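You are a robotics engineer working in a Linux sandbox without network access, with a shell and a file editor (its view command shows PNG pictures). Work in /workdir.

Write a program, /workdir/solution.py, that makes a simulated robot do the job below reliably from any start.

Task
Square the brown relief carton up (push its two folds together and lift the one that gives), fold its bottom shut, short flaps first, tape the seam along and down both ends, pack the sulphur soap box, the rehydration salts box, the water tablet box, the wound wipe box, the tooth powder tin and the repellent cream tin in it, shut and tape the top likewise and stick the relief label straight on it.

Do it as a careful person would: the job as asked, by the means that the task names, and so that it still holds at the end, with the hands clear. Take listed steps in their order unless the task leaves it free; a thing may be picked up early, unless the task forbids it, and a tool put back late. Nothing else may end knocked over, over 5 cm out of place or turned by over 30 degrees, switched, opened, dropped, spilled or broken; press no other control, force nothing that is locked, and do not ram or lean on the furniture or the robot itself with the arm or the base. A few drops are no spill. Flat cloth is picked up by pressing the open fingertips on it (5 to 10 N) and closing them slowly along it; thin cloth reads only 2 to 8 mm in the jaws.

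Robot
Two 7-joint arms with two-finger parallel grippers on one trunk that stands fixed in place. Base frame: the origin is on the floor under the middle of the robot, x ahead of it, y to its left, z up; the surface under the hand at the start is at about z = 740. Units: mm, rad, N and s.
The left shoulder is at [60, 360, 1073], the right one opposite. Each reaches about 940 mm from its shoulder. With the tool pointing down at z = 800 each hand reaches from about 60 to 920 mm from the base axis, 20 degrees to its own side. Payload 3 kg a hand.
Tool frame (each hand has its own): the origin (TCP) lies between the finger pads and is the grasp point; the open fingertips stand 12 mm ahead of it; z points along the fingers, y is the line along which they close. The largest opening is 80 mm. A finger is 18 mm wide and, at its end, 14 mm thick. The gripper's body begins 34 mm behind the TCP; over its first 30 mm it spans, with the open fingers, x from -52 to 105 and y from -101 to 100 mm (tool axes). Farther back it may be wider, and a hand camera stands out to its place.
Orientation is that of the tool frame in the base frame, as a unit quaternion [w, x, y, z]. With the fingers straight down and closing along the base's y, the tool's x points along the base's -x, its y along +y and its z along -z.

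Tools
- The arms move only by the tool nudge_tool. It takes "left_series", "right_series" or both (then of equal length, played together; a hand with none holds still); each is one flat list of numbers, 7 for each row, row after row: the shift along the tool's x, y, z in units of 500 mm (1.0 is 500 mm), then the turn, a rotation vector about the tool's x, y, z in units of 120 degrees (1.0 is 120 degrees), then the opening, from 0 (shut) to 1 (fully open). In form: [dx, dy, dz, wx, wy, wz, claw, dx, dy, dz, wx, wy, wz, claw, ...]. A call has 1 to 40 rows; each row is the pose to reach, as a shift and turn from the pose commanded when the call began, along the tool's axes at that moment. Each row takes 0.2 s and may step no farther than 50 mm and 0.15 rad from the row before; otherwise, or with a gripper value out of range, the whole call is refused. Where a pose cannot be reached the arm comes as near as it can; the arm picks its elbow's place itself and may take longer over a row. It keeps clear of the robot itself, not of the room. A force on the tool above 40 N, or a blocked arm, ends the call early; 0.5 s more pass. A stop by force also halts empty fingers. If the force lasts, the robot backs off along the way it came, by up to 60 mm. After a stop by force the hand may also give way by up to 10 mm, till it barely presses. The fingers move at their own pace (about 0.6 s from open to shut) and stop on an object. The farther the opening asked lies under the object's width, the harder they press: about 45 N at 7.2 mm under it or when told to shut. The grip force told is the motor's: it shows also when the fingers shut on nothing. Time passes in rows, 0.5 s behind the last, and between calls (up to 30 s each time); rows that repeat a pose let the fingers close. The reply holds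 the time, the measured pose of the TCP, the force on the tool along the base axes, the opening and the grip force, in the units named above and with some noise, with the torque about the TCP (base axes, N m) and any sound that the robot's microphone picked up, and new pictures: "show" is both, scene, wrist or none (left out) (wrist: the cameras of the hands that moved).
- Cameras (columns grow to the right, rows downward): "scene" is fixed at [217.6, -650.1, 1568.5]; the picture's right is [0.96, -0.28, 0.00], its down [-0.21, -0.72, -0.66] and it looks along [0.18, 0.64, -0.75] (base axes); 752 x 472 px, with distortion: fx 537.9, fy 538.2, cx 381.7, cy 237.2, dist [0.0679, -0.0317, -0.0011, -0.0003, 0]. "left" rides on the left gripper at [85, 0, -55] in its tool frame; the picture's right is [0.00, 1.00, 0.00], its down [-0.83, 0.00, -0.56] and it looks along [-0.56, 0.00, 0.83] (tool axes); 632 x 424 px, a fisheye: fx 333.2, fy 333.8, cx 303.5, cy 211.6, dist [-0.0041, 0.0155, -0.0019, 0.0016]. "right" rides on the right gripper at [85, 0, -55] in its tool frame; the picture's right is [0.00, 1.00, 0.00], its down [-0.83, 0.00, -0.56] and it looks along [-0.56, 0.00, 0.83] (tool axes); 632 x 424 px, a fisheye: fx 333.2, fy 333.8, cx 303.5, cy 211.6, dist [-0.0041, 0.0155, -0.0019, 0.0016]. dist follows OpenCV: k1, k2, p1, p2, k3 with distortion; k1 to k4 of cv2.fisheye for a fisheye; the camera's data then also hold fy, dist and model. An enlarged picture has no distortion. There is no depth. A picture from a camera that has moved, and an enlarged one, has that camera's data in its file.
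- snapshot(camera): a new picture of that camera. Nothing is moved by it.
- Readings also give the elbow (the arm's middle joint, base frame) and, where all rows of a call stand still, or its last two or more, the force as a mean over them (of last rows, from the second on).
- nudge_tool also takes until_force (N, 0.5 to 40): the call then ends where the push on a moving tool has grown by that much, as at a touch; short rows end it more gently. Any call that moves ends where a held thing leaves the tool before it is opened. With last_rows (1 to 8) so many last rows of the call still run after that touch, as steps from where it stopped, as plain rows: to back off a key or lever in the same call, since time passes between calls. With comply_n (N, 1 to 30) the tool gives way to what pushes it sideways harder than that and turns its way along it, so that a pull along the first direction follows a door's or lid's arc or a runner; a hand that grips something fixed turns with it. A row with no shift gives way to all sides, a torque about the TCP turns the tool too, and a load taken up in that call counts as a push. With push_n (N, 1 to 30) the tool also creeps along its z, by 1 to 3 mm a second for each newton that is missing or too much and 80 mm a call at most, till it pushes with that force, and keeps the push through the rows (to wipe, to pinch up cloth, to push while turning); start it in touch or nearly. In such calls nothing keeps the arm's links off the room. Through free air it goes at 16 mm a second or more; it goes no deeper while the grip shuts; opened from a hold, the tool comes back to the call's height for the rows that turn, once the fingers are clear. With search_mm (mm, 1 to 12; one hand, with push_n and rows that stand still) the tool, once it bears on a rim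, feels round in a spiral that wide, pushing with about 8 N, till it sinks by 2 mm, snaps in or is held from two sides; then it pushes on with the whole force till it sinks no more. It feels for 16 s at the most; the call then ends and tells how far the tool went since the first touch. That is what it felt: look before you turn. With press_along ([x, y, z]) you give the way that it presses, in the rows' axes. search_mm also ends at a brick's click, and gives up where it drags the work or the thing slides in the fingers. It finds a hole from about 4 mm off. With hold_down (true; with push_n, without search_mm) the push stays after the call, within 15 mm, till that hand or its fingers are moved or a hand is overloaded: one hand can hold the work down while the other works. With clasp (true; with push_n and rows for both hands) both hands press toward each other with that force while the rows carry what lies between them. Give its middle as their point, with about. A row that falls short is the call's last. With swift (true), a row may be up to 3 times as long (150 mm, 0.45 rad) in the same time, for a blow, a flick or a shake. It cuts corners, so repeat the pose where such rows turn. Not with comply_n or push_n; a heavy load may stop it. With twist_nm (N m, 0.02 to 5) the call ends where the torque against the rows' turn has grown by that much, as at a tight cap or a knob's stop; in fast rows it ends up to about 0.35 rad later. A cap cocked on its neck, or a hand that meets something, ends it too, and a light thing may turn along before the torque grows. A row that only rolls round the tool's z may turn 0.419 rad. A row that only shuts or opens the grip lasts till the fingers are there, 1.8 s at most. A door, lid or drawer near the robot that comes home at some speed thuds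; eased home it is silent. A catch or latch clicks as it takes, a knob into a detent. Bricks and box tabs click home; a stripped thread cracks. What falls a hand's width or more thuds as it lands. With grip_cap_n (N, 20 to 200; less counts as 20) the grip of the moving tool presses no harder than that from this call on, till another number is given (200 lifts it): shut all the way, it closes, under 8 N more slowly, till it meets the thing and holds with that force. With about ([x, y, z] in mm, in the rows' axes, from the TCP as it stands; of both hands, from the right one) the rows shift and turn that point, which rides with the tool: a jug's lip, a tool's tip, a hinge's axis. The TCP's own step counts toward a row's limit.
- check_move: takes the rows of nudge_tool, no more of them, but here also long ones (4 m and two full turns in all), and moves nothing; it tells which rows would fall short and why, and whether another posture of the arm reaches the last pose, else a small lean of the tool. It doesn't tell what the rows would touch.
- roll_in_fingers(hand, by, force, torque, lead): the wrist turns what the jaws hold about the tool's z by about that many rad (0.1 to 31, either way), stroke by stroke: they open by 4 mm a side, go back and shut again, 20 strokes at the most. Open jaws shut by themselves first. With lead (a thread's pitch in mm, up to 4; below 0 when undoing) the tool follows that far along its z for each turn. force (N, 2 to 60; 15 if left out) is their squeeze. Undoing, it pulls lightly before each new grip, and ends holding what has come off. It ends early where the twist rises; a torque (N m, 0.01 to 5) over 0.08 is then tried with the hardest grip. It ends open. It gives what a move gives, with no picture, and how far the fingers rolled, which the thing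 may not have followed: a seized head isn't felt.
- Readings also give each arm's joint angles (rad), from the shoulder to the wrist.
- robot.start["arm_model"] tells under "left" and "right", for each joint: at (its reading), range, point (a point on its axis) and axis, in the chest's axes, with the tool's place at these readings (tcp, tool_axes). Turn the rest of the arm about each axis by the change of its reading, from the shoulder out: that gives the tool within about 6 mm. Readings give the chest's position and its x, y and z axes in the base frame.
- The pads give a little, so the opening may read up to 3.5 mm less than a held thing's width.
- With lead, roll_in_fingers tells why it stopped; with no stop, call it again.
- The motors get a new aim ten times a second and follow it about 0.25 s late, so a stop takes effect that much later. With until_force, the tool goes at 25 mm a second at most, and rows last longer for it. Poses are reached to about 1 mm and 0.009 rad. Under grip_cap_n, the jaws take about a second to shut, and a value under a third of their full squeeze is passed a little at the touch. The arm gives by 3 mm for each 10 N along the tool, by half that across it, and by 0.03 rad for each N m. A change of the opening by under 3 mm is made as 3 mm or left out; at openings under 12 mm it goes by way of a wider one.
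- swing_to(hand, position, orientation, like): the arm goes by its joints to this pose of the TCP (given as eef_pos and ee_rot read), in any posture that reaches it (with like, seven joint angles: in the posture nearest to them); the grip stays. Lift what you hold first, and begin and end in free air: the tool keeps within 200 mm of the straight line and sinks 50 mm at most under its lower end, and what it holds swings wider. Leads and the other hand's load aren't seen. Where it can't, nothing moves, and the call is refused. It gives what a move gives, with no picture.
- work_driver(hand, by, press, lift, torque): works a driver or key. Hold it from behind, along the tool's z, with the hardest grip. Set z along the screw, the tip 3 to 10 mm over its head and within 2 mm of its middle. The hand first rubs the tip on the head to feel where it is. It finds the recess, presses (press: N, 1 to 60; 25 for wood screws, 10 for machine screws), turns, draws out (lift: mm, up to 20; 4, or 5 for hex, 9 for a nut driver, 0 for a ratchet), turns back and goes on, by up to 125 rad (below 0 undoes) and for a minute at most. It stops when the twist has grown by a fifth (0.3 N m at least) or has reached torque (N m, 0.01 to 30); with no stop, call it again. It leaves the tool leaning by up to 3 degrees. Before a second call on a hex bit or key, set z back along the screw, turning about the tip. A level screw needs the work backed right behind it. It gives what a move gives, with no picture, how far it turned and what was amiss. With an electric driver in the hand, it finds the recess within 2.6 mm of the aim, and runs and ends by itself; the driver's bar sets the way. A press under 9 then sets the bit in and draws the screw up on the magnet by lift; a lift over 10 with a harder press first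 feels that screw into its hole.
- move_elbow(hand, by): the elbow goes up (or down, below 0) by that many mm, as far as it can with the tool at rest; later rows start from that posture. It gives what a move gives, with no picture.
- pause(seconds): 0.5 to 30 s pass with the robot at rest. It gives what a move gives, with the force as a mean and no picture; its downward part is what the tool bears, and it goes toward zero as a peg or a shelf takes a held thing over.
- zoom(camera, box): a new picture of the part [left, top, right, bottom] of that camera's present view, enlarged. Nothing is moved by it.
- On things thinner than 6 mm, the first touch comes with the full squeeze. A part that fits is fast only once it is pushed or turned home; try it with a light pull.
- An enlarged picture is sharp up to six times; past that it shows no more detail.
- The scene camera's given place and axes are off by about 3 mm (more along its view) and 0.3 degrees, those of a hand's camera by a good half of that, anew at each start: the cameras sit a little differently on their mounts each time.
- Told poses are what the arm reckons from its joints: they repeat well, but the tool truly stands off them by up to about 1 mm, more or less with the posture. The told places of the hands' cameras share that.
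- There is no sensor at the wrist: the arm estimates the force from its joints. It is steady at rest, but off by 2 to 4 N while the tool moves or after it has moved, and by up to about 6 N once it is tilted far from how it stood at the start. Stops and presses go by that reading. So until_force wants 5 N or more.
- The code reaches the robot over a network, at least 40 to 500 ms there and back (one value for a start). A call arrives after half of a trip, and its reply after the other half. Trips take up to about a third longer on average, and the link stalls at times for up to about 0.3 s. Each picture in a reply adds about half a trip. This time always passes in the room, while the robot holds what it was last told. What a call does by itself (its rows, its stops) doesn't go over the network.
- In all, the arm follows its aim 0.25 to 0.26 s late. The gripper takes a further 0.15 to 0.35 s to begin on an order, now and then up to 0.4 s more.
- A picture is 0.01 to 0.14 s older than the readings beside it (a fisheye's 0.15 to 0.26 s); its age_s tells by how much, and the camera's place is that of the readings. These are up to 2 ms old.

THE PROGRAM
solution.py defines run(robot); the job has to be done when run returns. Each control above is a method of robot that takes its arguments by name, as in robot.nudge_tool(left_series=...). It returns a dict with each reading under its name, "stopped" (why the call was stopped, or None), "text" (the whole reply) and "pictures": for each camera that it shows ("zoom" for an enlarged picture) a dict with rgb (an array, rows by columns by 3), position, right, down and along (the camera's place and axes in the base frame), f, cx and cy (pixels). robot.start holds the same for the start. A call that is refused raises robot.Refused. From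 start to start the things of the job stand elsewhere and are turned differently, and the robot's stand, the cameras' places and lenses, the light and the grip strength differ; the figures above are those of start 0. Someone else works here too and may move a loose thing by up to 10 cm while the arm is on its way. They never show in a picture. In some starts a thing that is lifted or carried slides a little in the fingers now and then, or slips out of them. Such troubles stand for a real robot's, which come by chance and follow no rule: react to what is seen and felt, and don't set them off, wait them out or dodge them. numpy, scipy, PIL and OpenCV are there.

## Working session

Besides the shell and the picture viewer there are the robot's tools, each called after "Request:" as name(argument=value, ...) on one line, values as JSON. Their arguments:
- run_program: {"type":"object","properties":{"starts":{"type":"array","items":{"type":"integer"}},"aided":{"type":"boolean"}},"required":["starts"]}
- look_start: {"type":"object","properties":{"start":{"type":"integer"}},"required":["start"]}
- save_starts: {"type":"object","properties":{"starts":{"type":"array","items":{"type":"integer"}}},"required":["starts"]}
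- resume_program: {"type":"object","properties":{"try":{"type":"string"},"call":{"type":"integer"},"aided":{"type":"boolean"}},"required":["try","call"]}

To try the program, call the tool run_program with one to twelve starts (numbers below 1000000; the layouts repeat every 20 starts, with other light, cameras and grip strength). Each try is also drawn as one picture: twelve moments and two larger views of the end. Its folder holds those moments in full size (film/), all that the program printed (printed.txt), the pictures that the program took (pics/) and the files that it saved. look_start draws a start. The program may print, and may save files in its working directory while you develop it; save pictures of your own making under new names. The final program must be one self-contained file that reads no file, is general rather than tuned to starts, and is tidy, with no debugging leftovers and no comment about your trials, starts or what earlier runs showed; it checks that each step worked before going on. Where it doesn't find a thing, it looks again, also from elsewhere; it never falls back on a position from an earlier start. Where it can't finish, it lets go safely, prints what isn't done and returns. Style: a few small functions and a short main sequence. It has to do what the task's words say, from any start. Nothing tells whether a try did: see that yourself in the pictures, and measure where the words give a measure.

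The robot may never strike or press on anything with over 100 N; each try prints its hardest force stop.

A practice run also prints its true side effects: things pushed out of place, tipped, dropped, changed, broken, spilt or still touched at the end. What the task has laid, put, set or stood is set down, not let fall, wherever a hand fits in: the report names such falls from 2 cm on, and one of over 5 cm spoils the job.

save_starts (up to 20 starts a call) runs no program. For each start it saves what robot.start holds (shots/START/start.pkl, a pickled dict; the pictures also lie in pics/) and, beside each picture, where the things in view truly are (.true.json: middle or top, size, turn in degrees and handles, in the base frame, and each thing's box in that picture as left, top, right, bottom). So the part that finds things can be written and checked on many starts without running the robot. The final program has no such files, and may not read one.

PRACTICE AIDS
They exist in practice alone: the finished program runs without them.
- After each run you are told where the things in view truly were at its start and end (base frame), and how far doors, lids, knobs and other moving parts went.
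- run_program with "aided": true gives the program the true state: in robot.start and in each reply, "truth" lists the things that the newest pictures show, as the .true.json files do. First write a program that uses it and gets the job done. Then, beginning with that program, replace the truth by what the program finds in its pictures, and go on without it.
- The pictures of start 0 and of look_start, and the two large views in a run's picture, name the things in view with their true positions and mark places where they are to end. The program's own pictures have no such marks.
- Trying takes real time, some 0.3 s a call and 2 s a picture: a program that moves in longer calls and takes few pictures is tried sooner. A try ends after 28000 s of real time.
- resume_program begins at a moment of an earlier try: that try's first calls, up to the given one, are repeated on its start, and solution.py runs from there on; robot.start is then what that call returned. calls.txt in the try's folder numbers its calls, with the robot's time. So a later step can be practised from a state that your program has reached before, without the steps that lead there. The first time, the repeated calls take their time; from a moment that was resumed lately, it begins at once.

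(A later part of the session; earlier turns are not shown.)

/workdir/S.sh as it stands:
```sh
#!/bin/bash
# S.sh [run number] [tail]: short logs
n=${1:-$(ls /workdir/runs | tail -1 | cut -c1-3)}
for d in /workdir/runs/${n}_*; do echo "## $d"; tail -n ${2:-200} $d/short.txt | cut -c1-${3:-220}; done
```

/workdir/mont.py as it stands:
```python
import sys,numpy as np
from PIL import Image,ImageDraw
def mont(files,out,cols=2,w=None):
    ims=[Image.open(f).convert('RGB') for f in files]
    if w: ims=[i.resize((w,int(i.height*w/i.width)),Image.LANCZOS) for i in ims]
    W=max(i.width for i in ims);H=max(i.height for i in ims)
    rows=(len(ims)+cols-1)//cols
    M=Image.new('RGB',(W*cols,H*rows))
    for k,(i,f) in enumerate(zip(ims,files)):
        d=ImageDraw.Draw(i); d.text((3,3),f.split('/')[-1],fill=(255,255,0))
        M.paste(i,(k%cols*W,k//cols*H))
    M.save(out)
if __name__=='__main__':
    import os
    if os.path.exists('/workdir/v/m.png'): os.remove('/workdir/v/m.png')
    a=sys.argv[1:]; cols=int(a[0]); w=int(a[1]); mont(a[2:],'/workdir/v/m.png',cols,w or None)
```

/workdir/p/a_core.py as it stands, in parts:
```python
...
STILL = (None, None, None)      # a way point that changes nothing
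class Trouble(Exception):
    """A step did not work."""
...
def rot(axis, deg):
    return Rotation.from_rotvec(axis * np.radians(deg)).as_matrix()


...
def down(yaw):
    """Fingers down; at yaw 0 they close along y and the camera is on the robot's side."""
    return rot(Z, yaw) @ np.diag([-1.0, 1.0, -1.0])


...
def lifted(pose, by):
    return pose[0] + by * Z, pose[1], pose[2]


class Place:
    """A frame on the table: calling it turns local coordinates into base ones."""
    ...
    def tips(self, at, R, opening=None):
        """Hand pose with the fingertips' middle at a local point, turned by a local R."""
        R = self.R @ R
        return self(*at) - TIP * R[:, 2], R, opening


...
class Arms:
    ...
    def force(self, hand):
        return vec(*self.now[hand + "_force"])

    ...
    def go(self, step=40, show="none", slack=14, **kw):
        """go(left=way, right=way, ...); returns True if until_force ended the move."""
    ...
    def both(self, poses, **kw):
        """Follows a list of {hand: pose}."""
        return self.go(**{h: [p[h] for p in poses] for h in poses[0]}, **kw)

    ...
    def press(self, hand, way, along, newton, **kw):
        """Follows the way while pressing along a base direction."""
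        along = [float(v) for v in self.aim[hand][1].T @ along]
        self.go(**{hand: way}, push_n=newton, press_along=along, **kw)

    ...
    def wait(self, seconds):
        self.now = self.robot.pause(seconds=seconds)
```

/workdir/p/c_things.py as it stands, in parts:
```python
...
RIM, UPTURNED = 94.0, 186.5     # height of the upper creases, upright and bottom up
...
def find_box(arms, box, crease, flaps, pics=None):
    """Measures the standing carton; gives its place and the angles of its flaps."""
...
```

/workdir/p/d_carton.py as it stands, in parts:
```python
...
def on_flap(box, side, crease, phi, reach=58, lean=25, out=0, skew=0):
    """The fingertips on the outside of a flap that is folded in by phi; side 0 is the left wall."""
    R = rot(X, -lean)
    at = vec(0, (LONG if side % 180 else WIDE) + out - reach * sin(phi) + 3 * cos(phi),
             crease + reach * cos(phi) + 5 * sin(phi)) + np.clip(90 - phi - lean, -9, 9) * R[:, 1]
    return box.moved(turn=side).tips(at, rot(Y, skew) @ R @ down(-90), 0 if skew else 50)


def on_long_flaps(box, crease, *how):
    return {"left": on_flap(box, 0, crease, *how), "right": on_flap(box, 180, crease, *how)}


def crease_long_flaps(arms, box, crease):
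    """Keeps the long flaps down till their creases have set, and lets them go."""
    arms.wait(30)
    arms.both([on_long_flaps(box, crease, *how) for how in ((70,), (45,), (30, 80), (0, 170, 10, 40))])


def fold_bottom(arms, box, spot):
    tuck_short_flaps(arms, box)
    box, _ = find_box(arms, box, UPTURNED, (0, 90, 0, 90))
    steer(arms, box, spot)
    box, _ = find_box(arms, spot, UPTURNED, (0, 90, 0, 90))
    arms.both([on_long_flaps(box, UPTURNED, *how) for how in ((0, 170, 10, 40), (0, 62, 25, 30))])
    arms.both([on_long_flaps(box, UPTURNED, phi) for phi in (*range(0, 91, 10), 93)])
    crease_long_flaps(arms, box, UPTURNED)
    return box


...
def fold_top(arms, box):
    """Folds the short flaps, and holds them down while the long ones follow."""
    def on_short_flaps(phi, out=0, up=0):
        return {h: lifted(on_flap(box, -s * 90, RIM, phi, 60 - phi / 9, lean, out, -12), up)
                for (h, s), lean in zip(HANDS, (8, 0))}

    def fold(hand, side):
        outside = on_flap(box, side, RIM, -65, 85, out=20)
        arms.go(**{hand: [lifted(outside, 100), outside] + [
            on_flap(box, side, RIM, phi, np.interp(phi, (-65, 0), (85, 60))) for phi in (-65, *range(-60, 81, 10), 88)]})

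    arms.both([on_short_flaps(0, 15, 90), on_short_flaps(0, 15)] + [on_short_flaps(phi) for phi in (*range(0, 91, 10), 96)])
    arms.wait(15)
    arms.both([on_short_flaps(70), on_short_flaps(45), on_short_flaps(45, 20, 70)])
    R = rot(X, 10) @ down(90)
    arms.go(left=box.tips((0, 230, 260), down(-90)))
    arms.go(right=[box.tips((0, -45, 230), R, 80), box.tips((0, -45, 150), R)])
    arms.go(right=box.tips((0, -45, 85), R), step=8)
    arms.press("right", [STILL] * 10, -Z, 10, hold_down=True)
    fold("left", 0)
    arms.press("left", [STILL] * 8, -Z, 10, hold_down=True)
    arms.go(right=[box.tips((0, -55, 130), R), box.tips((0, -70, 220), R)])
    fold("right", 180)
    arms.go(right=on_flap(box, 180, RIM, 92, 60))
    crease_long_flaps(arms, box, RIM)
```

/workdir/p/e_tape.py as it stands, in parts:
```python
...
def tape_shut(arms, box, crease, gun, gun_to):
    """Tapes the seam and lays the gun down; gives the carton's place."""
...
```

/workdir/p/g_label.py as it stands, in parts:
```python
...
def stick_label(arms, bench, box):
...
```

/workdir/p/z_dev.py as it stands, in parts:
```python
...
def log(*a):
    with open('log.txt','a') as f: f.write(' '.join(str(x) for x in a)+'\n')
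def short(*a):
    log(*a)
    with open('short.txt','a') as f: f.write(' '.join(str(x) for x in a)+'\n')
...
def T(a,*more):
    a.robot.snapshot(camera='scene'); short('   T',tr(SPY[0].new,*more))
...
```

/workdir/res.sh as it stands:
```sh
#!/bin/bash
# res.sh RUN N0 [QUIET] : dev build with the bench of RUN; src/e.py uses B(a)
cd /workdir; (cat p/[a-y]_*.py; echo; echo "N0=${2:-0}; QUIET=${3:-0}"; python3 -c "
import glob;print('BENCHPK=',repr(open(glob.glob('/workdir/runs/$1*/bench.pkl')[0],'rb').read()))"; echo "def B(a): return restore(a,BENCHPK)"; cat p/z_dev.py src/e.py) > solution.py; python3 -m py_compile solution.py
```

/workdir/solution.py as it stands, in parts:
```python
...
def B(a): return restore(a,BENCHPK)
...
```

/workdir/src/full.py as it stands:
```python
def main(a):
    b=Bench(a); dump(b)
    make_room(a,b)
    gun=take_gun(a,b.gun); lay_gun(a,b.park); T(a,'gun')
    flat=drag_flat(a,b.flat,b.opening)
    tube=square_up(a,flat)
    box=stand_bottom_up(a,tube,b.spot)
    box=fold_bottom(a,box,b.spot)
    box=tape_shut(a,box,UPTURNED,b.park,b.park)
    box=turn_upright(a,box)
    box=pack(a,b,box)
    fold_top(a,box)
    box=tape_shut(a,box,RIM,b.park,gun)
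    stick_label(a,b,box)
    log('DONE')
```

Request:
resume_program(try="076_start3", call=205)

```text
start 3: the program ran to its end; ended at 624 s after 4 calls; force stops 0; side effects: relief carton left top is still touched; relief carton back top is still touched; relief carton right top is still touched; picture: runs/077_start3/film.png
truly, at the start (base frame, mm): brown relief carton middle [403.0, -85.0, 742.0], turned -90.0 degrees; sulphur soap box middle [290.0, 134.0, 754.0], turned 53.0 degrees; brown relief carton inside top [363.0, -85.0, 838.0], turned -90.0 degrees; rehydration salts box middle [424.0, 316.0, 756.0], turned 82.0 degrees; water tablet box middle [286.0, 251.0, 752.0], turned -121.0 degrees; wound wipe box middle [397.0, 193.0, 755.0], turned 33.0 degrees; tooth powder tin middle [543.0, 265.0, 757.0], turned -21.0 degrees; repellent cream tin middle [629.0, 251.0, 754.0], turned -128.0 degrees; relief label middle [516.0, 116.0, 815.0], turned -90.0 degrees; carton leaflet middle [757.0, -180.0, 873.0], turned -90.0 degrees; brown relief carton left top flap middle [493.0, -70.0, 749.0], turned to 0.0 degrees (shut 90.0, open 0.0); brown relief carton front top flap middle [497.0, -85.0, 742.0], turned to 0.0 degrees (shut 90.0, open 0.0); brown relief carton back top flap middle [497.0, -275.0, 752.0], turned to 0.0 degrees (shut 90.0, open 0.0); label feeder middle [544.0, 116.0, 777.0], turned -90.0 degrees; brown relief carton left wall middle [403.0, -70.0, 749.0], turned to 2.0 degrees (shut 90.0, open 0.0); brown relief carton back wall middle [403.0, -275.0, 752.0], turned to 178.0 degrees (shut 90.0, open 0.0)
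truly, at the end (base frame, mm): brown relief carton middle [414.0, -135.0, 787.0], turned 37.0 degrees; sulphur soap box middle [479.0, -154.0, 761.0], turned 35.0 degrees; brown relief carton inside top [472.0, -212.0, 748.0], turned 37.0 degrees; rehydration salts box middle [463.0, -277.0, 763.0], turned 37.0 degrees; water tablet box middle [408.0, -207.0, 759.0], turned 36.0 degrees; wound wipe box middle [535.0, -225.0, 762.0], turned 37.0 degrees; tooth powder tin middle [410.0, -206.0, 788.0], turned -97.0 degrees; repellent cream tin middle [479.0, -152.0, 789.0], turned -106.0 degrees; relief label middle [516.0, 116.0, 815.0], turned -90.0 degrees; brown relief carton back wall middle [527.0, -292.0, 787.0], turned to 88.9 degrees (shut 90.0, open 0.0); brown relief carton left top flap middle [420.0, -253.0, 825.0], turned to 95.2 degrees (shut 90.0, open 0.0); brown relief carton right top flap middle [521.0, -174.0, 825.0], turned to 94.8 degrees (shut 90.0, open 0.0); brown relief carton back top flap middle [551.0, -325.0, 858.0], turned to -58.6 degrees (shut 90.0, open 0.0); brown relief carton back bottom flap middle [498.0, -254.0, 742.0], turned to 90.0 degrees (shut 90.0, open 0.0); brown relief carton left bottom flap middle [420.0, -253.0, 745.0], turned to 89.8 degrees (shut 90.0, open 0.0); brown relief carton right bottom flap middle [521.0, -175.0, 745.0], turned to 89.8 degrees (shut 90.0, open 0.0)
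truly, parts that move: brown relief carton left top flap turns from 90 (shut) to 0 (open) degrees: 0 at the start, 0 to 95.2 on the way, 95.2 at the end; brown relief carton front top flap turns from 90 (shut) to 0 (open) degrees: 0 at the start, -74.6 to 0 on the way, -59.5 at the end; brown relief carton back top flap turns from 90 (shut) to 0 (open) degrees: 0 at the start, -76.3 to 0 on the way, -58.6 at the end; brown relief carton left wall turns from 90 (shut) to 0 (open) degrees: 2 at the start, 2 to 91.2 on the way, 91.1 at the end; brown relief carton back wall turns from 90 (shut) to 0 (open) degrees: 178 at the start, 88.8 to 178 on the way, 88.9 at the end; brown relief carton right top flap turns from 90 (shut) to 0 (open) degrees: 0 at the start, 0 to 94.8 on the way, 94.8 at the end; brown relief carton left bottom flap turns from 90 (shut) to 0 (open) degrees: 89.8 at the start, 89.8 to 89.8 on the way, 89.8 at the end; brown relief carton back bottom flap turns from 90 (shut) to 0 (open) degrees: 90 at the start, 90 to 90 on the way, 90 at the end
```

```bash
cd /workdir && ./S.sh 077 30 300; cat kin2.py | head -50
```

```text
## /workdir/runs/077_start3
  J [0.29, -0.16, 0.64, 2.4, 0.13, 0.87, -0.13] [0.74, 0.24, -0.51, 2.48, 0.54, 0.57, -2.4] [59.0, 308.9, 1395.8] [194.0, -291.0, 1363.1]
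25 19 rows: left hand would fall short: row 8, 9, 10, 11, 12, 13, 14, 15, 16, 17, 18, 19 (row 8: the arm would meet the other arm; short by 8.0 mm and 0.0 rad; no clear posture reach
32 19 rows: left hand would fall short: row 12, 13, 14, 15, 16, 17, 18, 19 (row 12: the arm would meet the other arm; short by 11.0 mm and 0.0 rad; no clear posture reaches the last 
40 20 rows: left hand would fall short: row 16, 17, 18, 19, 20 (row 16: the arm would meet the other arm; short by 10.0 mm and 0.0 rad; no clear posture reaches the last pose from he
48 21 rows: left hand would fall short: row 21 (row 21: the arm would meet the other arm; short by 13.0 mm and 0.0 rad; no clear posture reaches the last pose from here; it does with
import numpy as np, pickle
exec(open('p/a_core.py').read()); exec(open('p/b_cam.py').read()); exec(open('p/c_carton.py').read()); exec(open('p/d_tape.py').read())
S=pickle.load(open('/workdir/shots/3/start.pkl','rb')); M=S['arm_model']; CH=np.array(S['chest position']); A=np.array
def rod(a,t):
    K=A([[0,-a[2],a[1]],[a[2],0,-a[0]],[-a[1],a[0],0]]); return np.eye(3)+np.sin(t)*K+(1-np.cos(t))*K@K
def fk(h,q):
    m=M[h]; R=np.eye(3); t=np.zeros(3); P=[];Ax=[]
    for i in range(7):
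        a=unit(m['axis'][i]); p=A(m['point'][i]); P.append(R@p+t+CH); Ax.append(R@a)
        Q=rod(a,q[i]-m['at'][i]); t=t+R@(p-Q@p); R=R@Q
    return R@A(m['tcp'])+t+CH,R@A(m['tool_axes']).T,A(P),A(Ax)
def ik(h,q,p,R,n=30):
    q=A(q,float); lo,hi=A(M[h]['range']).T
    for _ in range(n):
        c,Rc,P,Ax=fk(h,q); e=np.r_[(p-c)/300,rotvec(R@Rc.T)]
        J=np.vstack([np.cross(Ax,c-P).T/300,Ax.T]); d=J.T@np.linalg.solve(J@J.T+1e-3*np.eye(6),e)
        q=np.clip(q+d/max(1,abs(d).max()/.3),lo,hi)
    return q,np.linalg.norm(p-fk(h,q)[0])
def path(h,q,W):
    p,R=fk(h,q)[:2]; out=[]
    for p1,R1,*_ in W:
        rv=rotvec(R.T@R1); m=int(max(1,np.linalg.norm(p1-p)/40,np.linalg.norm(rv)/.15))
        for j in range(1,m+1): q,e=ik(h,q,p+(p1-p)*j/m,R@Rotation.from_rotvec(rv*j/m).as_matrix(),n=3 if j<m else 10)
        p,R=p1,R1; out.append((q,e))
    return out
def marg(h,q):
    lo,hi=A(M[h]['range']).T; m=np.minimum(q-lo,hi-q); return f"j{m.argmin()+1}:{m.min():.2f}"
def spheres(h,q):
    c,R,P,Ax=fk(h,q); out=[]
    def seg(a,b,r): out.extend((a+(b-a)*t,r) for t in np.linspace(0,1,7))
    seg(P[1],P[2],62); seg(P[3]-Ax[3]*55,P[3]+Ax[3]*55,62); seg(P[3],P[4],58); seg(P[5]-Ax[5]*50,P[5]+Ax[5]*50,50); seg(c-R[:,2]*110,c-R[:,2]*350,46)
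    seg(c-R[:,2]*65-R[:,1]*72,c-R[:,2]*65+R[:,1]*72,32); out.append((c+R@[85,0,-55],28))
    return A([o[0] for o in out]),A([o[1] for o in out])
def clear(ql,qr):
    a,ra=spheres('left',ql); b,rb=spheres('right',qr)
    D=np.linalg.norm(a[:,None]-b[None],axis=2)-ra[:,None]-rb[None]; i,j=np.unravel_index(D.argmin(),D.shape)
    return f"{D.min():.0f}({i//7},{j//7})"
```

```bash
cd /workdir && python3 - <<'EOF'
s=open('p/d_carton.py').read()
s=s.replace('''        arms.go(**{hand: [lifted(outside, 100), outside] + [
            on_flap(box, side, RIM, phi, np.interp(phi, (-65, 0), (85, 60))) for phi in (-65, *range(-60, 81, 10), 88)]})
''','''        arms.go(**{hand: [lifted(outside, 100), outside] + [
            on_flap(box, side, RIM, phi, np.interp(phi, (-65, 0), (85, 60)), np.interp(phi, (0, 40), (25, 38)))
            for phi in (-65, *range(-60, 81, 10), 88)]})
''')
s=s.replace("arms.go(right=on_flap(box, 180, RIM, 92, 60))","arms.go(right=on_flap(box, 180, RIM, 92, 60, 38))")
open('p/d_carton.py','w').write(s)
EOF
cat > src/e.py <<'EOF'
def main(a):
    b=B(a); gun=b.gun; box=Place(473,-218,34.6)
    fold_top(a,box)
    box=tape_shut(a,box,RIM,b.park,gun)
    stick_label(a,b,box)
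    log('DONE')
EOF
./res.sh 073 198 0
```

```text
(no output)
```

Request:
resume_program(try="076_start3", call=198, aided=true)

```text
start 3: the program ran to its end; ended at 682 s after 19 calls; force stops 0; side effects: relief carton back top is still touched; relief carton front top is still touched; picture: runs/078_start3/film.png
truly, at the start (base frame, mm): brown relief carton middle [403.0, -85.0, 742.0], turned -90.0 degrees; sulphur soap box middle [290.0, 134.0, 754.0], turned 53.0 degrees; brown relief carton inside top [363.0, -85.0, 838.0], turned -90.0 degrees; rehydration salts box middle [424.0, 316.0, 756.0], turned 82.0 degrees; water tablet box middle [286.0, 251.0, 752.0], turned -121.0 degrees; wound wipe box middle [397.0, 193.0, 755.0], turned 33.0 degrees; tooth powder tin middle [543.0, 265.0, 757.0], turned -21.0 degrees; repellent cream tin middle [629.0, 251.0, 754.0], turned -128.0 degrees; relief label middle [516.0, 116.0, 815.0], turned -90.0 degrees; carton leaflet middle [757.0, -180.0, 873.0], turned -90.0 degrees; brown relief carton left top flap middle [493.0, -70.0, 749.0], turned to 0.0 degrees (shut 90.0, open 0.0); brown relief carton front top flap middle [497.0, -85.0, 742.0], turned to 0.0 degrees (shut 90.0, open 0.0); brown relief carton back top flap middle [497.0, -275.0, 752.0], turned to 0.0 degrees (shut 90.0, open 0.0); label feeder middle [544.0, 116.0, 777.0], turned -90.0 degrees; brown relief carton left wall middle [403.0, -70.0, 749.0], turned to 2.0 degrees (shut 90.0, open 0.0); brown relief carton back wall middle [403.0, -275.0, 752.0], turned to 178.0 degrees (shut 90.0, open 0.0)
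truly, at the end (base frame, mm): brown relief carton middle [400.0, -78.0, 787.0], turned 31.0 degrees; sulphur soap box middle [463.0, -103.0, 761.0], turned 29.0 degrees; rehydration salts box middle [435.0, -224.0, 763.0], turned 31.0 degrees; water tablet box middle [387.0, -149.0, 759.0], turned 30.0 degrees; wound wipe box middle [512.0, -179.0, 762.0], turned 31.0 degrees; tooth powder tin middle [390.0, -147.0, 788.0], turned -103.0 degrees; repellent cream tin middle [464.0, -101.0, 789.0], turned -111.0 degrees; relief label middle [516.0, 116.0, 815.0], turned -90.0 degrees; brown relief carton right top flap middle [503.0, -128.0, 830.0], turned to 88.9 degrees (shut 90.0, open 0.0); brown relief carton back top flap middle [474.0, -207.0, 849.0], turned to 70.7 degrees (shut 90.0, open 0.0); brown relief carton left top flap middle [395.0, -195.0, 830.0], turned to 89.2 degrees (shut 90.0, open 0.0); brown relief carton back wall middle [497.0, -246.0, 787.0], turned to 88.9 degrees (shut 90.0, open 0.0); brown relief carton right wall middle [545.0, -104.0, 787.0], turned to 91.1 degrees (shut 90.0, open 0.0); brown relief carton left wall middle [353.0, -220.0, 787.0], turned to 91.1 degrees (shut 90.0, open 0.0); brown relief carton right bottom flap middle [503.0, -128.0, 745.0], turned to 89.8 degrees (shut 90.0, open 0.0); brown relief carton front top flap middle [422.0, -114.0, 856.0], turned to 62.0 degrees (shut 90.0, open 0.0)
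truly, parts that move: brown relief carton left top flap turns from 90 (shut) to 0 (open) degrees: 0 at the start, 0 to 100 on the way, 89.2 at the end; brown relief carton front top flap turns from 90 (shut) to 0 (open) degrees: 0 at the start, -74.6 to 86.1 on the way, 62 at the end; brown relief carton back top flap turns from 90 (shut) to 0 (open) degrees: 0 at the start, -76.3 to 70.7 on the way, 70.7 at the end; brown relief carton left wall turns from 90 (shut) to 0 (open) degrees: 2 at the start, 2 to 91.2 on the way, 91.1 at the end; brown relief carton back wall turns from 90 (shut) to 0 (open) degrees: 178 at the start, 88.8 to 178 on the way, 88.9 at the end; brown relief carton right top flap turns from 90 (shut) to 0 (open) degrees: 0 at the start, 0 to 99.5 on the way, 88.9 at the end; brown relief carton left bottom flap turns from 90 (shut) to 0 (open) degrees: 89.8 at the start, 89.8 to 89.8 on the way, 89.8 at the end; brown relief carton back bottom flap turns from 90 (shut) to 0 (open) degrees: 90 at the start, 90 to 90 on the way, 90 at the end
```

```bash
cd /workdir && ./S.sh 078 30 260
```

```text
## /workdir/runs/078_start3
> fold_top @198
> crease_long_flaps @210
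> flatten @212
TROUBLE 216 a pose was out of reach ['tape_shut:842', 'flatten:789', 'hold:778']
```

```bash
cd /workdir && tail -21 runs/078_start3/log.txt | cut -c1-230; ls runs/078_start3/film; python3 mont.py 3 520 runs/078_start3/film/{06,07,08,09,10,11}*
```

```text
> fold_top @198
199[594] l[518,-185,850] F[2,-2,6] w0.0 q[0.3,0.8,0.6,1.7,-0.5,0.6,-1.5] r[428,-251,846] F[-2,-2,4] w0.0 q[0.6,0.0,-0.3,2.7,0.4,0.5,-0.7] 
201[611] l[558,-156,958] F[-1,-1,1] w0.0 q[0.2,0.7,0.7,1.6,-0.3,0.8,-1.6] r[389,-279,958] F[1,0,1] w0.0 q[0.5,-0.4,-0.3,2.8,0.1,0.8,-0.5] 
202[615] l[343,-28,1012] F[2,-1,0] w0.0 q[0.2,-0.2,0.7,2.4,0.1,0.9,-0.1] 
203[618] r[499,-257,903] F[0,-1,1] q[0.8,0.0,-0.6,2.5,0.3,0.7,-2.2] 
204[621] r[500,-256,839] F[3,-2,8] q[0.8,0.2,-0.5,2.5,0.5,0.6,-2.4] 
205[624] r[500,-256,837] F[2,-1,9] q[0.8,0.2,-0.5,2.5,0.5,0.6,-2.4] 
206[629] l[453,-188,859] F[-2,2,8] q[1.0,0.6,-0.2,2.1,-0.7,-0.3,0.6] 
207[631] l[453,-188,856] F[0,-1,9] q[1.0,0.6,-0.2,2.1,-0.7,-0.3,0.6] 
208[633] r[514,-277,968] F[1,0,0] q[0.7,-0.1,-0.6,2.4,0.1,0.9,-2.1] 
209[638] r[495,-248,859] F[3,3,19] q[0.6,0.3,-0.6,2.3,0.8,1.2,-2.7] 
210[639] r[494,-247,856] F[0,4,23] q[0.6,0.3,-0.6,2.3,0.8,1.2,-2.7] 
> crease_long_flaps @210
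212[672] l[388,-93,1008] F[0,-2,-1] q[0.2,0.0,0.7,2.3,-0.0,0.7,0.0] r[558,-343,1010] F[1,0,-1] q[0.7,-0.0,-0.7,2.2,0.1,1.0,-2.3] 
> flatten @212
213[677] l[358,-183,1001] F[1,-2,4] q[0.3,0.3,0.9,2.1,-1.0,0.7,1.5] r[529,-179,935] F[0,0,0] q[0.8,0.3,-0.5,2.1,0.0,1.2,-3.4] 
214[679] r[530,-178,851] F[1,-2,9] q[0.8,0.4,-0.4,2.1,0.1,1.0,-3.5] 
215[680] l[410,-257,874] F[2,2,13] q[0.5,0.8,0.6,1.7,-1.3,0.8,1.7] 
216[682] l[411,-263,868] F[5,-12,41] q[0.6,0.8,0.7,1.7,-1.3,0.8,1.7] 
TROUBLE 216 a pose was out of reach ['tape_shut:842', 'flatten:789', 'hold:778']
00_492s.png
01_520s.png
02_520s.png
03_548s.png
04_578s.png
05_578s.png
06_610s.png
07_610s.png
08_670s.png
09_682s.png
10_682s.png
11_682s.png
```

View /workdir/v/m.png

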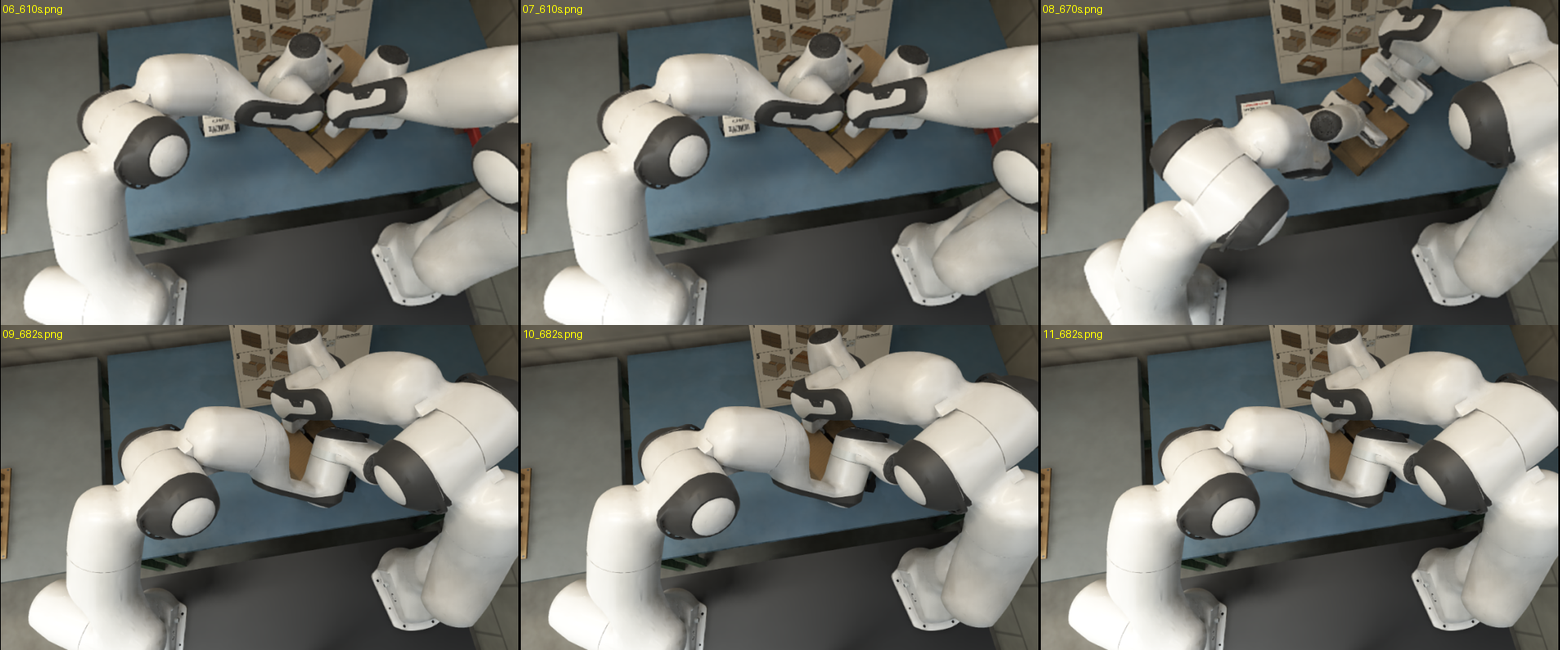

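```bash
cd /workdir && cat > src/e.py <<'EOF'
def main(a):
    box=Place(473,-218,34.6); T(a,'carton')
    for phi in (-65,-40,-20,0,20,40,50,60,70,80,88):
        if phi==-65:
            a.go(right=[box.tips((0, -55, 130), rot(X, 10) @ down(90)), box.tips((0, -70, 220), rot(X, 10) @ down(90))]); T(a,'carton')
            o=on_flap(box,180,RIM,-65,85,out=20); a.go(right=[lifted(o,100),o])
        a.go(right=on_flap(box, 180, RIM, phi, np.interp(phi, (-65, 0), (85, 60)), np.interp(phi, (0, 40), (25, 38))),step=10)
        short(phi,np.round(a.force('left')),np.round(a.force('right'))); T(a,'carton')
EOF
./res.sh 073 207 1
```

```text
(no output)
```

Request:
resume_program(try="078_start3", call=207, aided=true)

```text
start 3: the program ran to its end; ended at 648 s after 26 calls; force stops 0; side effects: relief carton back top is still touched; relief carton front top is still touched; picture: runs/079_start3/film.png
truly, at the start (base frame, mm): brown relief carton middle [403.0, -85.0, 742.0], turned -90.0 degrees; sulphur soap box middle [290.0, 134.0, 754.0], turned 53.0 degrees; brown relief carton inside top [363.0, -85.0, 838.0], turned -90.0 degrees; rehydration salts box middle [424.0, 316.0, 756.0], turned 82.0 degrees; water tablet box middle [286.0, 251.0, 752.0], turned -121.0 degrees; wound wipe box middle [397.0, 193.0, 755.0], turned 33.0 degrees; tooth powder tin middle [543.0, 265.0, 757.0], turned -21.0 degrees; repellent cream tin middle [629.0, 251.0, 754.0], turned -128.0 degrees; relief label middle [516.0, 116.0, 815.0], turned -90.0 degrees; carton leaflet middle [757.0, -180.0, 873.0], turned -90.0 degrees; brown relief carton left top flap middle [493.0, -70.0, 749.0], turned to 0.0 degrees (shut 90.0, open 0.0); brown relief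 carton front top flap middle [497.0, -85.0, 742.0], turned to 0.0 degrees (shut 90.0, open 0.0); brown relief carton back top flap middle [497.0, -275.0, 752.0], turned to 0.0 degrees (shut 90.0, open 0.0); label feeder middle [544.0, 116.0, 777.0], turned -90.0 degrees; brown relief carton left wall middle [403.0, -70.0, 749.0], turned to 2.0 degrees (shut 90.0, open 0.0); brown relief carton back wall middle [403.0, -275.0, 752.0], turned to 178.0 degrees (shut 90.0, open 0.0)
truly, at the end (base frame, mm): brown relief carton middle [417.0, -135.0, 787.0], turned 35.0 degrees; sulphur soap box middle [482.0, -156.0, 761.0], turned 34.0 degrees; brown relief carton inside top [473.0, -214.0, 748.0], turned 35.0 degrees; rehydration salts box middle [463.0, -279.0, 763.0], turned 35.0 degrees; water tablet box middle [410.0, -207.0, 759.0], turned 35.0 degrees; wound wipe box middle [536.0, -228.0, 762.0], turned 36.0 degrees; tooth powder tin middle [412.0, -206.0, 788.0], turned -99.0 degrees; repellent cream tin middle [482.0, -154.0, 789.0], turned -107.0 degrees; relief label middle [516.0, 116.0, 815.0], turned -90.0 degrees; brown relief carton back top flap middle [498.0, -256.0, 837.0], turned to 85.3 degrees (shut 90.0, open 0.0); brown relief carton front top flap middle [445.0, -175.0, 833.0], turned to 90.0 degrees (shut 90.0, open 0.0); brown relief carton right top flap middle [523.0, -178.0, 829.0], turned to 89.8 degrees (shut 90.0, open 0.0); brown relief carton left top flap middle [420.0, -253.0, 829.0], turned to 89.8 degrees (shut 90.0, open 0.0); brown relief carton back wall middle [526.0, -296.0, 787.0], turned to 88.9 degrees (shut 90.0, open 0.0); brown relief carton front bottom flap middle [445.0, -175.0, 742.0], turned to 90.0 degrees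 (shut 90.0, open 0.0); brown relief carton back bottom flap middle [498.0, -256.0, 742.0], turned to 90.0 degrees (shut 90.0, open 0.0)
truly, parts that move: brown relief carton left top flap turns from 90 (shut) to 0 (open) degrees: 0 at the start, 0 to 100 on the way, 89.8 at the end; brown relief carton front top flap turns from 90 (shut) to 0 (open) degrees: 0 at the start, -59.7 to 90 on the way, 90 at the end; brown relief carton back top flap turns from 90 (shut) to 0 (open) degrees: 0 at the start, -60.7 to 85.3 on the way, 85.3 at the end; brown relief carton left wall turns from 90 (shut) to 0 (open) degrees: 2 at the start, 2 to 91.2 on the way, 91.2 at the end; brown relief carton back wall turns from 90 (shut) to 0 (open) degrees: 178 at the start, 88.8 to 178 on the way, 88.9 at the end; brown relief carton right top flap turns from 90 (shut) to 0 (open) degrees: 0 at the start, 0 to 99.5 on the way, 89.8 at the end; brown relief carton right wall turns from 90 (shut) to 0 (open) degrees: 91.1 at the start, 91.1 to 91.2 on the way, 91.2 at the end; brown relief carton left bottom flap turns from 90 (shut) to 0 (open) degrees: 89.8 at the start, 89.8 to 89.8 on the way, 89.8 at the end
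```

```bash
cd /workdir && ./S.sh 079 30 200
```

```text
## /workdir/runs/079_start3
   T C[418,-136,787] y36 t90 I[474,-215,748] fbf 90 ftf 84 kbf 90 ktf -61 kw 89 ltf 100 rtf 100
   T C[418,-136,787] y36 t90 I[474,-215,748] fbf 90 ftf 86 ktf -59 lbf 90 ltf 89 rbf 90 rtf 90
-65 [ 0. -1.  9.] [2. 0. 0.]
   T C[418,-136,787] y36 t90 I[474,-215,748] fbf 90 ftf 90 ktf -59 kw 89 ltf 90 rbf 90 rtf 90
-40 [ 0. -0.  9.] [ 3.  0. -0.]
   T C[418,-136,787] y36 t90 I[474,-215,748] fbf 90 ftf 90 ktf -38 kw 89 ltf 90 rbf 90 rtf 90
-20 [-0.  0.  9.] [ 3. -1. -2.]
   T C[418,-136,787] y36 t90 I[474,-215,748] fbf 90 ftf 90 ktf -22 kw 89 ltf 90 rbf 90 rtf 90
0 [0. 0. 9.] [ 3. -2. -2.]
   T C[418,-136,787] y36 t90 I[474,-215,748] fbf 90 ftf 90 kw 89 ltf 90 rbf 90 rtf 90
20 [-0.  0.  9.] [4. 0. 1.]
   T C[418,-136,787] y36 t90 I[474,-215,748] fbf 90 ftf 90 ktf 18 kw 89 ltf 90 rbf 90 rtf 90
40 [0. 1. 9.] [ 6. -0.  1.]
   T C[418,-136,787] y35 t90 I[474,-214,748] fbf 90 ftf 90 ktf 38 kw 89 ltf 90 rbf 90 rtf 90
50 [-0.  1. 10.] [ 6. -4.  1.]
   T C[417,-136,787] y35 t90 I[473,-214,748] fbf 90 ftf 90 ktf 48 kw 89 ltf 90 rbf 90 rtf 90
60 [-0.  1. 10.] [ 7. -3.  2.]
   T C[417,-135,787] y35 t90 I[473,-214,748] fbf 90 ftf 90 ktf 57 kw 89 ltf 90 rbf 90 rtf 90
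70 [-0.  1. 10.] [ 8. -2.  3.]
   T C[417,-135,787] y35 t90 I[473,-214,748] fbf 90 ftf 90 ktf 67 kw 89 ltf 90 rbf 90 rtf 90
80 [-0.  1.  9.] [ 5. -2.  4.]
   T C[417,-135,787] y35 t90 I[473,-214,748] fbf 90 ftf 90 kbf 90 ktf 77 kw 89 ltf 90 rtf 90
88 [-1.  1. 10.] [ 4. -2.  4.]
   T C[417,-135,787] y35 t90 I[473,-214,748] fbf 90 ftf 90 kbf 90 ktf 85 kw 89 ltf 90 rtf 90
```

```bash
cd /workdir && cat > src/e.py <<'EOF'
def main(a):
    box=Place(473,-218,34.6)
    a.go(right=[box.tips((0, -55, 130), rot(X, 10) @ down(90)), box.tips((0, -70, 220), rot(X, 10) @ down(90))])
    o=on_flap(box,180,RIM,-65,85,out=20)
    f=lambda *ps:[on_flap(box, 180, RIM, phi, np.interp(phi, (-65, 0), (85, 60)), np.interp(phi, (0, 40), (25, 38))) for phi in ps]
    for w in ([lifted(o,100),o]+f(-65,-60,-50,-40),f(-30,-20,-10,0,10,20),f(30,40,50,60),f(70,80,88)):
        a.go(right=w)
        short(np.round(a.force('left')),np.round(a.force('right'))); T(a,'carton')
EOF
./res.sh 073 207 1
```

```text
(no output)
```

Request:
resume_program(try="078_start3", call=207, aided=true)

```text
start 3: the program ran to its end; ended at 641 s after 9 calls; force stops 0; side effects: relief carton back top is still touched; relief carton front top is still touched; picture: runs/080_start3/film.png
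truly, at the start (base frame, mm): brown relief carton middle [403.0, -85.0, 742.0], turned -90.0 degrees; sulphur soap box middle [290.0, 134.0, 754.0], turned 53.0 degrees; brown relief carton inside top [363.0, -85.0, 838.0], turned -90.0 degrees; rehydration salts box middle [424.0, 316.0, 756.0], turned 82.0 degrees; water tablet box middle [286.0, 251.0, 752.0], turned -121.0 degrees; wound wipe box middle [397.0, 193.0, 755.0], turned 33.0 degrees; tooth powder tin middle [543.0, 265.0, 757.0], turned -21.0 degrees; repellent cream tin middle [629.0, 251.0, 754.0], turned -128.0 degrees; relief label middle [516.0, 116.0, 815.0], turned -90.0 degrees; carton leaflet middle [757.0, -180.0, 873.0], turned -90.0 degrees; brown relief carton left top flap middle [493.0, -70.0, 749.0], turned to 0.0 degrees (shut 90.0, open 0.0); brown relief carton front top flap middle [497.0, -85.0, 742.0], turned to 0.0 degrees (shut 90.0, open 0.0); brown relief carton back top flap middle [497.0, -275.0, 752.0], turned to 0.0 degrees (shut 90.0, open 0.0); label feeder middle [544.0, 116.0, 777.0], turned -90.0 degrees; brown relief carton left wall middle [403.0, -70.0, 749.0], turned to 2.0 degrees (shut 90.0, open 0.0); brown relief carton back wall middle [403.0, -275.0, 752.0], turned to 178.0 degrees (shut 90.0, open 0.0)
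truly, at the end (base frame, mm): brown relief carton middle [410.0, -125.0, 787.0], turned 35.0 degrees; relief label middle [516.0, 116.0, 815.0], turned -90.0 degrees; brown relief carton back top flap middle [491.0, -246.0, 838.0], turned to 83.7 degrees (shut 90.0, open 0.0); brown relief carton front top flap middle [438.0, -164.0, 833.0], turned to 90.2 degrees (shut 90.0, open 0.0); brown relief carton right top flap middle [516.0, -167.0, 829.0], turned to 90.0 degrees (shut 90.0, open 0.0); brown relief carton left top flap middle [413.0, -243.0, 829.0], turned to 90.0 degrees (shut 90.0, open 0.0); brown relief carton back wall middle [519.0, -285.0, 787.0], turned to 88.9 degrees (shut 90.0, open 0.0); brown relief carton back bottom flap middle [491.0, -246.0, 742.0], turned to 90.0 degrees (shut 90.0, open 0.0); brown relief carton right wall middle [556.0, -141.0, 787.0], turned to 91.1 degrees (shut 90.0, open 0.0); brown relief carton left wall middle [373.0, -270.0, 787.0], turned to 91.1 degrees (shut 90.0, open 0.0); carton leaflet middle [757.0, -180.0, 873.0], turned -90.0 degrees; label feeder middle [544.0, 116.0, 777.0], turned -90.0 degrees
truly, parts that move: brown relief carton left top flap turns from 90 (shut) to 0 (open) degrees: 0 at the start, 0 to 100 on the way, 90 at the end; brown relief carton front top flap turns from 90 (shut) to 0 (open) degrees: 0 at the start, 0 to 90.2 on the way, 90.2 at the end; brown relief carton back top flap turns from 90 (shut) to 0 (open) degrees: 0 at the start, -60.7 to 83.7 on the way, 83.7 at the end; brown relief carton left wall turns from 90 (shut) to 0 (open) degrees: 2 at the start, 2 to 91.1 on the way, 91.1 at the end; brown relief carton back wall turns from 90 (shut) to 0 (open) degrees: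 178 at the start, 88.8 to 178 on the way, 88.9 at the end; brown relief carton right top flap turns from 90 (shut) to 0 (open) degrees: 99.5 at the start, 89.6 to 99.5 on the way, 90 at the end; brown relief carton back bottom flap turns from 90 (shut) to 0 (open) degrees: 90 at the start, 90 to 90 on the way, 90 at the end; brown relief carton front bottom flap turns from 90 (shut) to 0 (open) degrees: 90 at the start, 90 to 90 on the way, 90 at the end
```

```bash
cd /workdir && ./S.sh 080 30 200; sed -n 206,212p runs/078_start3/calls.txt | cut -c1-200
```

```text
## /workdir/runs/080_start3
[-2.  0.  9.] [ 4. -0. -0.]
   T C[418,-136,787] y36 t90 fbf 90 ftf 88 ktf -38 kw 89 lbf 90 ltf 90 rbf 90 rtf 90
[-2. -0.  9.] [5. 0. 0.]
   T C[418,-136,787] y36 t90 fbf 90 ftf 88 ktf 18 kw 89 lbf 90 ltf 90 rbf 90 rtf 90
[-1. -2.  7.] [ 5. -2.  0.]
   T C[410,-125,787] y35 t90 I[466,-204,748] fbf 90 ftf 89 ktf 50 kw 89 ltf 90 rbf 90 rtf 90
[-3.  0. 10.] [1. 0. 4.]
   T C[410,-125,787] y35 t90 I[466,-204,748] fbf 90 ftf 90 ktf 84 kw 89 ltf 90 rbf 90 rtf 90
206 629.2 s nudge_tool
207 631.4 s nudge_tool
208 633.0 s nudge_tool
209 638.3 s nudge_tool
210 639.1 s nudge_tool
211 669.7 s pause
212 672.0 s nudge_tool
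```

```bash
cd /workdir && python3 - <<'EOF'
s=open('p/d_carton.py').read()
s=s.replace("for phi in (-65, *range(-60, 81, 10), 88)]})","for phi in (-65, *range(-60, 20, 10), *range(20, 90, 4))]})")
s=s.replace('''arms.press("left", [STILL] * 8, -Z, 10, hold_down=True)
    arms.go(right=[box.tips((0, -55, 130)''','''arms.press("left", [STILL] * 15, -Z, 15, hold_down=True)
    arms.go(right=[box.tips((0, -55, 130)''')
s=s.replace('''    """Keeps the long flaps down till their creases have set, and lets them go."""
    arms.wait(30)
    arms.both([on_long_flaps(box, crease, *how) for how in ((70,), (45,), (30, 80), (0, 170, 10, 40))])
''','''    """Keeps the long flaps down till their creases have set and lets them go; gives the carton's place."""
    arms.wait(30)
    arms.both([on_long_flaps(box, crease, *how) for how in ((70,), (45,), (30, 80), (0, 170, 10, 40))])
    box, flaps = find_box(arms, box, crease, (55, 90, 55, 90))
    if min(flaps[::2]) < 35:
        raise Trouble("the long flaps did not stay folded")
    return box
''')
s=s.replace('''    crease_long_flaps(arms, box, UPTURNED)
    return box
''','''    return crease_long_flaps(arms, box, UPTURNED)
''')
s=s.replace("    crease_long_flaps(arms, box, RIM)\n","    return crease_long_flaps(arms, box, RIM)\n")
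open('p/d_carton.py','w').write(s)
s=open('src/full.py').read()
s=s.replace("    fold_top(a,box)","    box=fold_top(a,box)")
open('src/full.py','w').write(s)
EOF
cat > src/e.py <<'EOF'
def main(a):
    b=B(a); gun=b.gun; box=Place(473,-218,34.6)
    box=fold_top(a,box)
    box=tape_shut(a,box,RIM,b.park,gun)
    stick_label(a,b,box)
    log('DONE')
EOF
./res.sh 073 198 0
```

```text
(no output)
```

Request:
resume_program(try="076_start3", call=198, aided=true)

```text
start 3: the program ran to its end; ended at 789 s after 64 calls; force stops 0; side effects: none; picture: runs/081_start3/film.png
truly, at the start (base frame, mm): brown relief carton middle [403.0, -85.0, 742.0], turned -90.0 degrees; sulphur soap box middle [290.0, 134.0, 754.0], turned 53.0 degrees; brown relief carton inside top [363.0, -85.0, 838.0], turned -90.0 degrees; rehydration salts box middle [424.0, 316.0, 756.0], turned 82.0 degrees; water tablet box middle [286.0, 251.0, 752.0], turned -121.0 degrees; wound wipe box middle [397.0, 193.0, 755.0], turned 33.0 degrees; tooth powder tin middle [543.0, 265.0, 757.0], turned -21.0 degrees; repellent cream tin middle [629.0, 251.0, 754.0], turned -128.0 degrees; relief label middle [516.0, 116.0, 815.0], turned -90.0 degrees; carton leaflet middle [757.0, -180.0, 873.0], turned -90.0 degrees; brown relief carton left top flap middle [493.0, -70.0, 749.0], turned to 0.0 degrees (shut 90.0, open 0.0); brown relief carton front top flap middle [497.0, -85.0, 742.0], turned to 0.0 degrees (shut 90.0, open 0.0); brown relief carton back top flap middle [497.0, -275.0, 752.0], turned to 0.0 degrees (shut 90.0, open 0.0); label feeder middle [544.0, 116.0, 777.0], turned -90.0 degrees; brown relief carton left wall middle [403.0, -70.0, 749.0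], turned to 2.0 degrees (shut 90.0, open 0.0); brown relief carton back wall middle [403.0, -275.0, 752.0], turned to 178.0 degrees (shut 90.0, open 0.0)
truly, at the end (base frame, mm): brown relief carton middle [414.0, -134.0, 787.0], turned 37.0 degrees; relief label middle [516.0, 116.0, 815.0], turned -90.0 degrees; brown relief carton right top flap middle [521.0, -174.0, 829.0], turned to 89.8 degrees (shut 90.0, open 0.0); brown relief carton left top flap middle [420.0, -252.0, 829.0], turned to 89.8 degrees (shut 90.0, open 0.0); label feeder middle [544.0, 116.0, 777.0], turned -90.0 degrees; brown relief carton right wall middle [560.0, -146.0, 787.0], turned to 91.1 degrees (shut 90.0, open 0.0); brown relief carton front top flap middle [443.0, -173.0, 833.0], turned to 89.9 degrees (shut 90.0, open 0.0); red tape gun middle [423.0, -505.0, 769.0], turned 3.0 degrees; brown relief carton left wall middle [381.0, -280.0, 787.0], turned to 91.1 degrees (shut 90.0, open 0.0); brown relief carton back top flap middle [498.0, -253.0, 833.0], turned to 89.9 degrees (shut 90.0, open 0.0); carton leaflet middle [757.0, -180.0, 873.0], turned -90.0 degrees; brown relief carton back wall middle [527.0, -291.0, 787.0], turned to 88.9 degrees (shut 90.0, open 0.0)
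truly, parts that move: brown relief carton left top flap turns from 90 (shut) to 0 (open) degrees: 0 at the start, 0 to 104.3 on the way, 89.8 at the end; brown relief carton front top flap turns from 90 (shut) to 0 (open) degrees: 0 at the start, -59.7 to 90.7 on the way, 89.9 at the end; brown relief carton back top flap turns from 90 (shut) to 0 (open) degrees: 0 at the start, -65.8 to 90.3 on the way, 89.9 at the end; brown relief carton left wall turns from 90 (shut) to 0 (open) degrees: 2 at the start, 2 to 91.2 on the way, 91.1 at the end; brown relief carton back wall turns from 90 (shut) to 0 (open) degrees: 178 at the start, 88.9 to 178 on the way, 88.9 at the end; brown relief carton right top flap turns from 90 (shut) to 0 (open) degrees: 0 at the start, 0 to 104.8 on the way, 89.8 at the end; brown relief carton right wall turns from 90 (shut) to 0 (open) degrees: 91.2 at the start, 91.1 to 91.2 on the way, 91.1 at the end; brown relief carton left bottom flap turns from 90 (shut) to 0 (open) degrees: 89.8 at the start, 89.8 to 89.8 on the way, 89.8 at the end
```

```bash
cd /workdir && ./S.sh 081 30 260
```

```text
## /workdir/runs/081_start3
> fold_top @198
> crease_long_flaps @210
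  fit@214 carton (470,-214,37.0) [1, 52, 94, 55, 102] 0.94 | C[414,-135,787] y36 t90 ftf 49 ktf 50 ltf 88
> flatten @214
  fit@225 carton (470,-216,37.3) [2, 96, 94, 90, 98] 0.82 | C[414,-135,787] y36 t90 ftf 90 kbf 90 ktf 90 kw 89 lbf 90 ltf 90 lw 91 rbf 90 rtf 90
> take_gun @225
  fit@228 gun (411,-637,-0.1)  0.95 | 
  fit@230 gun (412,-636,0.3)  0.88 | [410,-637,769] y0 t0
> stroke @233
   237 TEXT ['heard: rip, snap, rip']
   238 TEXT ['heard: rip']
   240 TEXT ['heard: snap']
> lay_gun @255
  fit@261 carton (471,-214,38.1) [2, 99, 92, 91, 94] 0.98 | C[414,-134,787] y37 t90 ftf 90 ktf 90 ltf 90 lw 91 rtf 90 rw 91
  tape (np.float64(1.0), np.float64(0.07317073170731707), np.float64(0.0))
TROUBLE 261 the tape does not lie as it should ['tape_shut:857']
```

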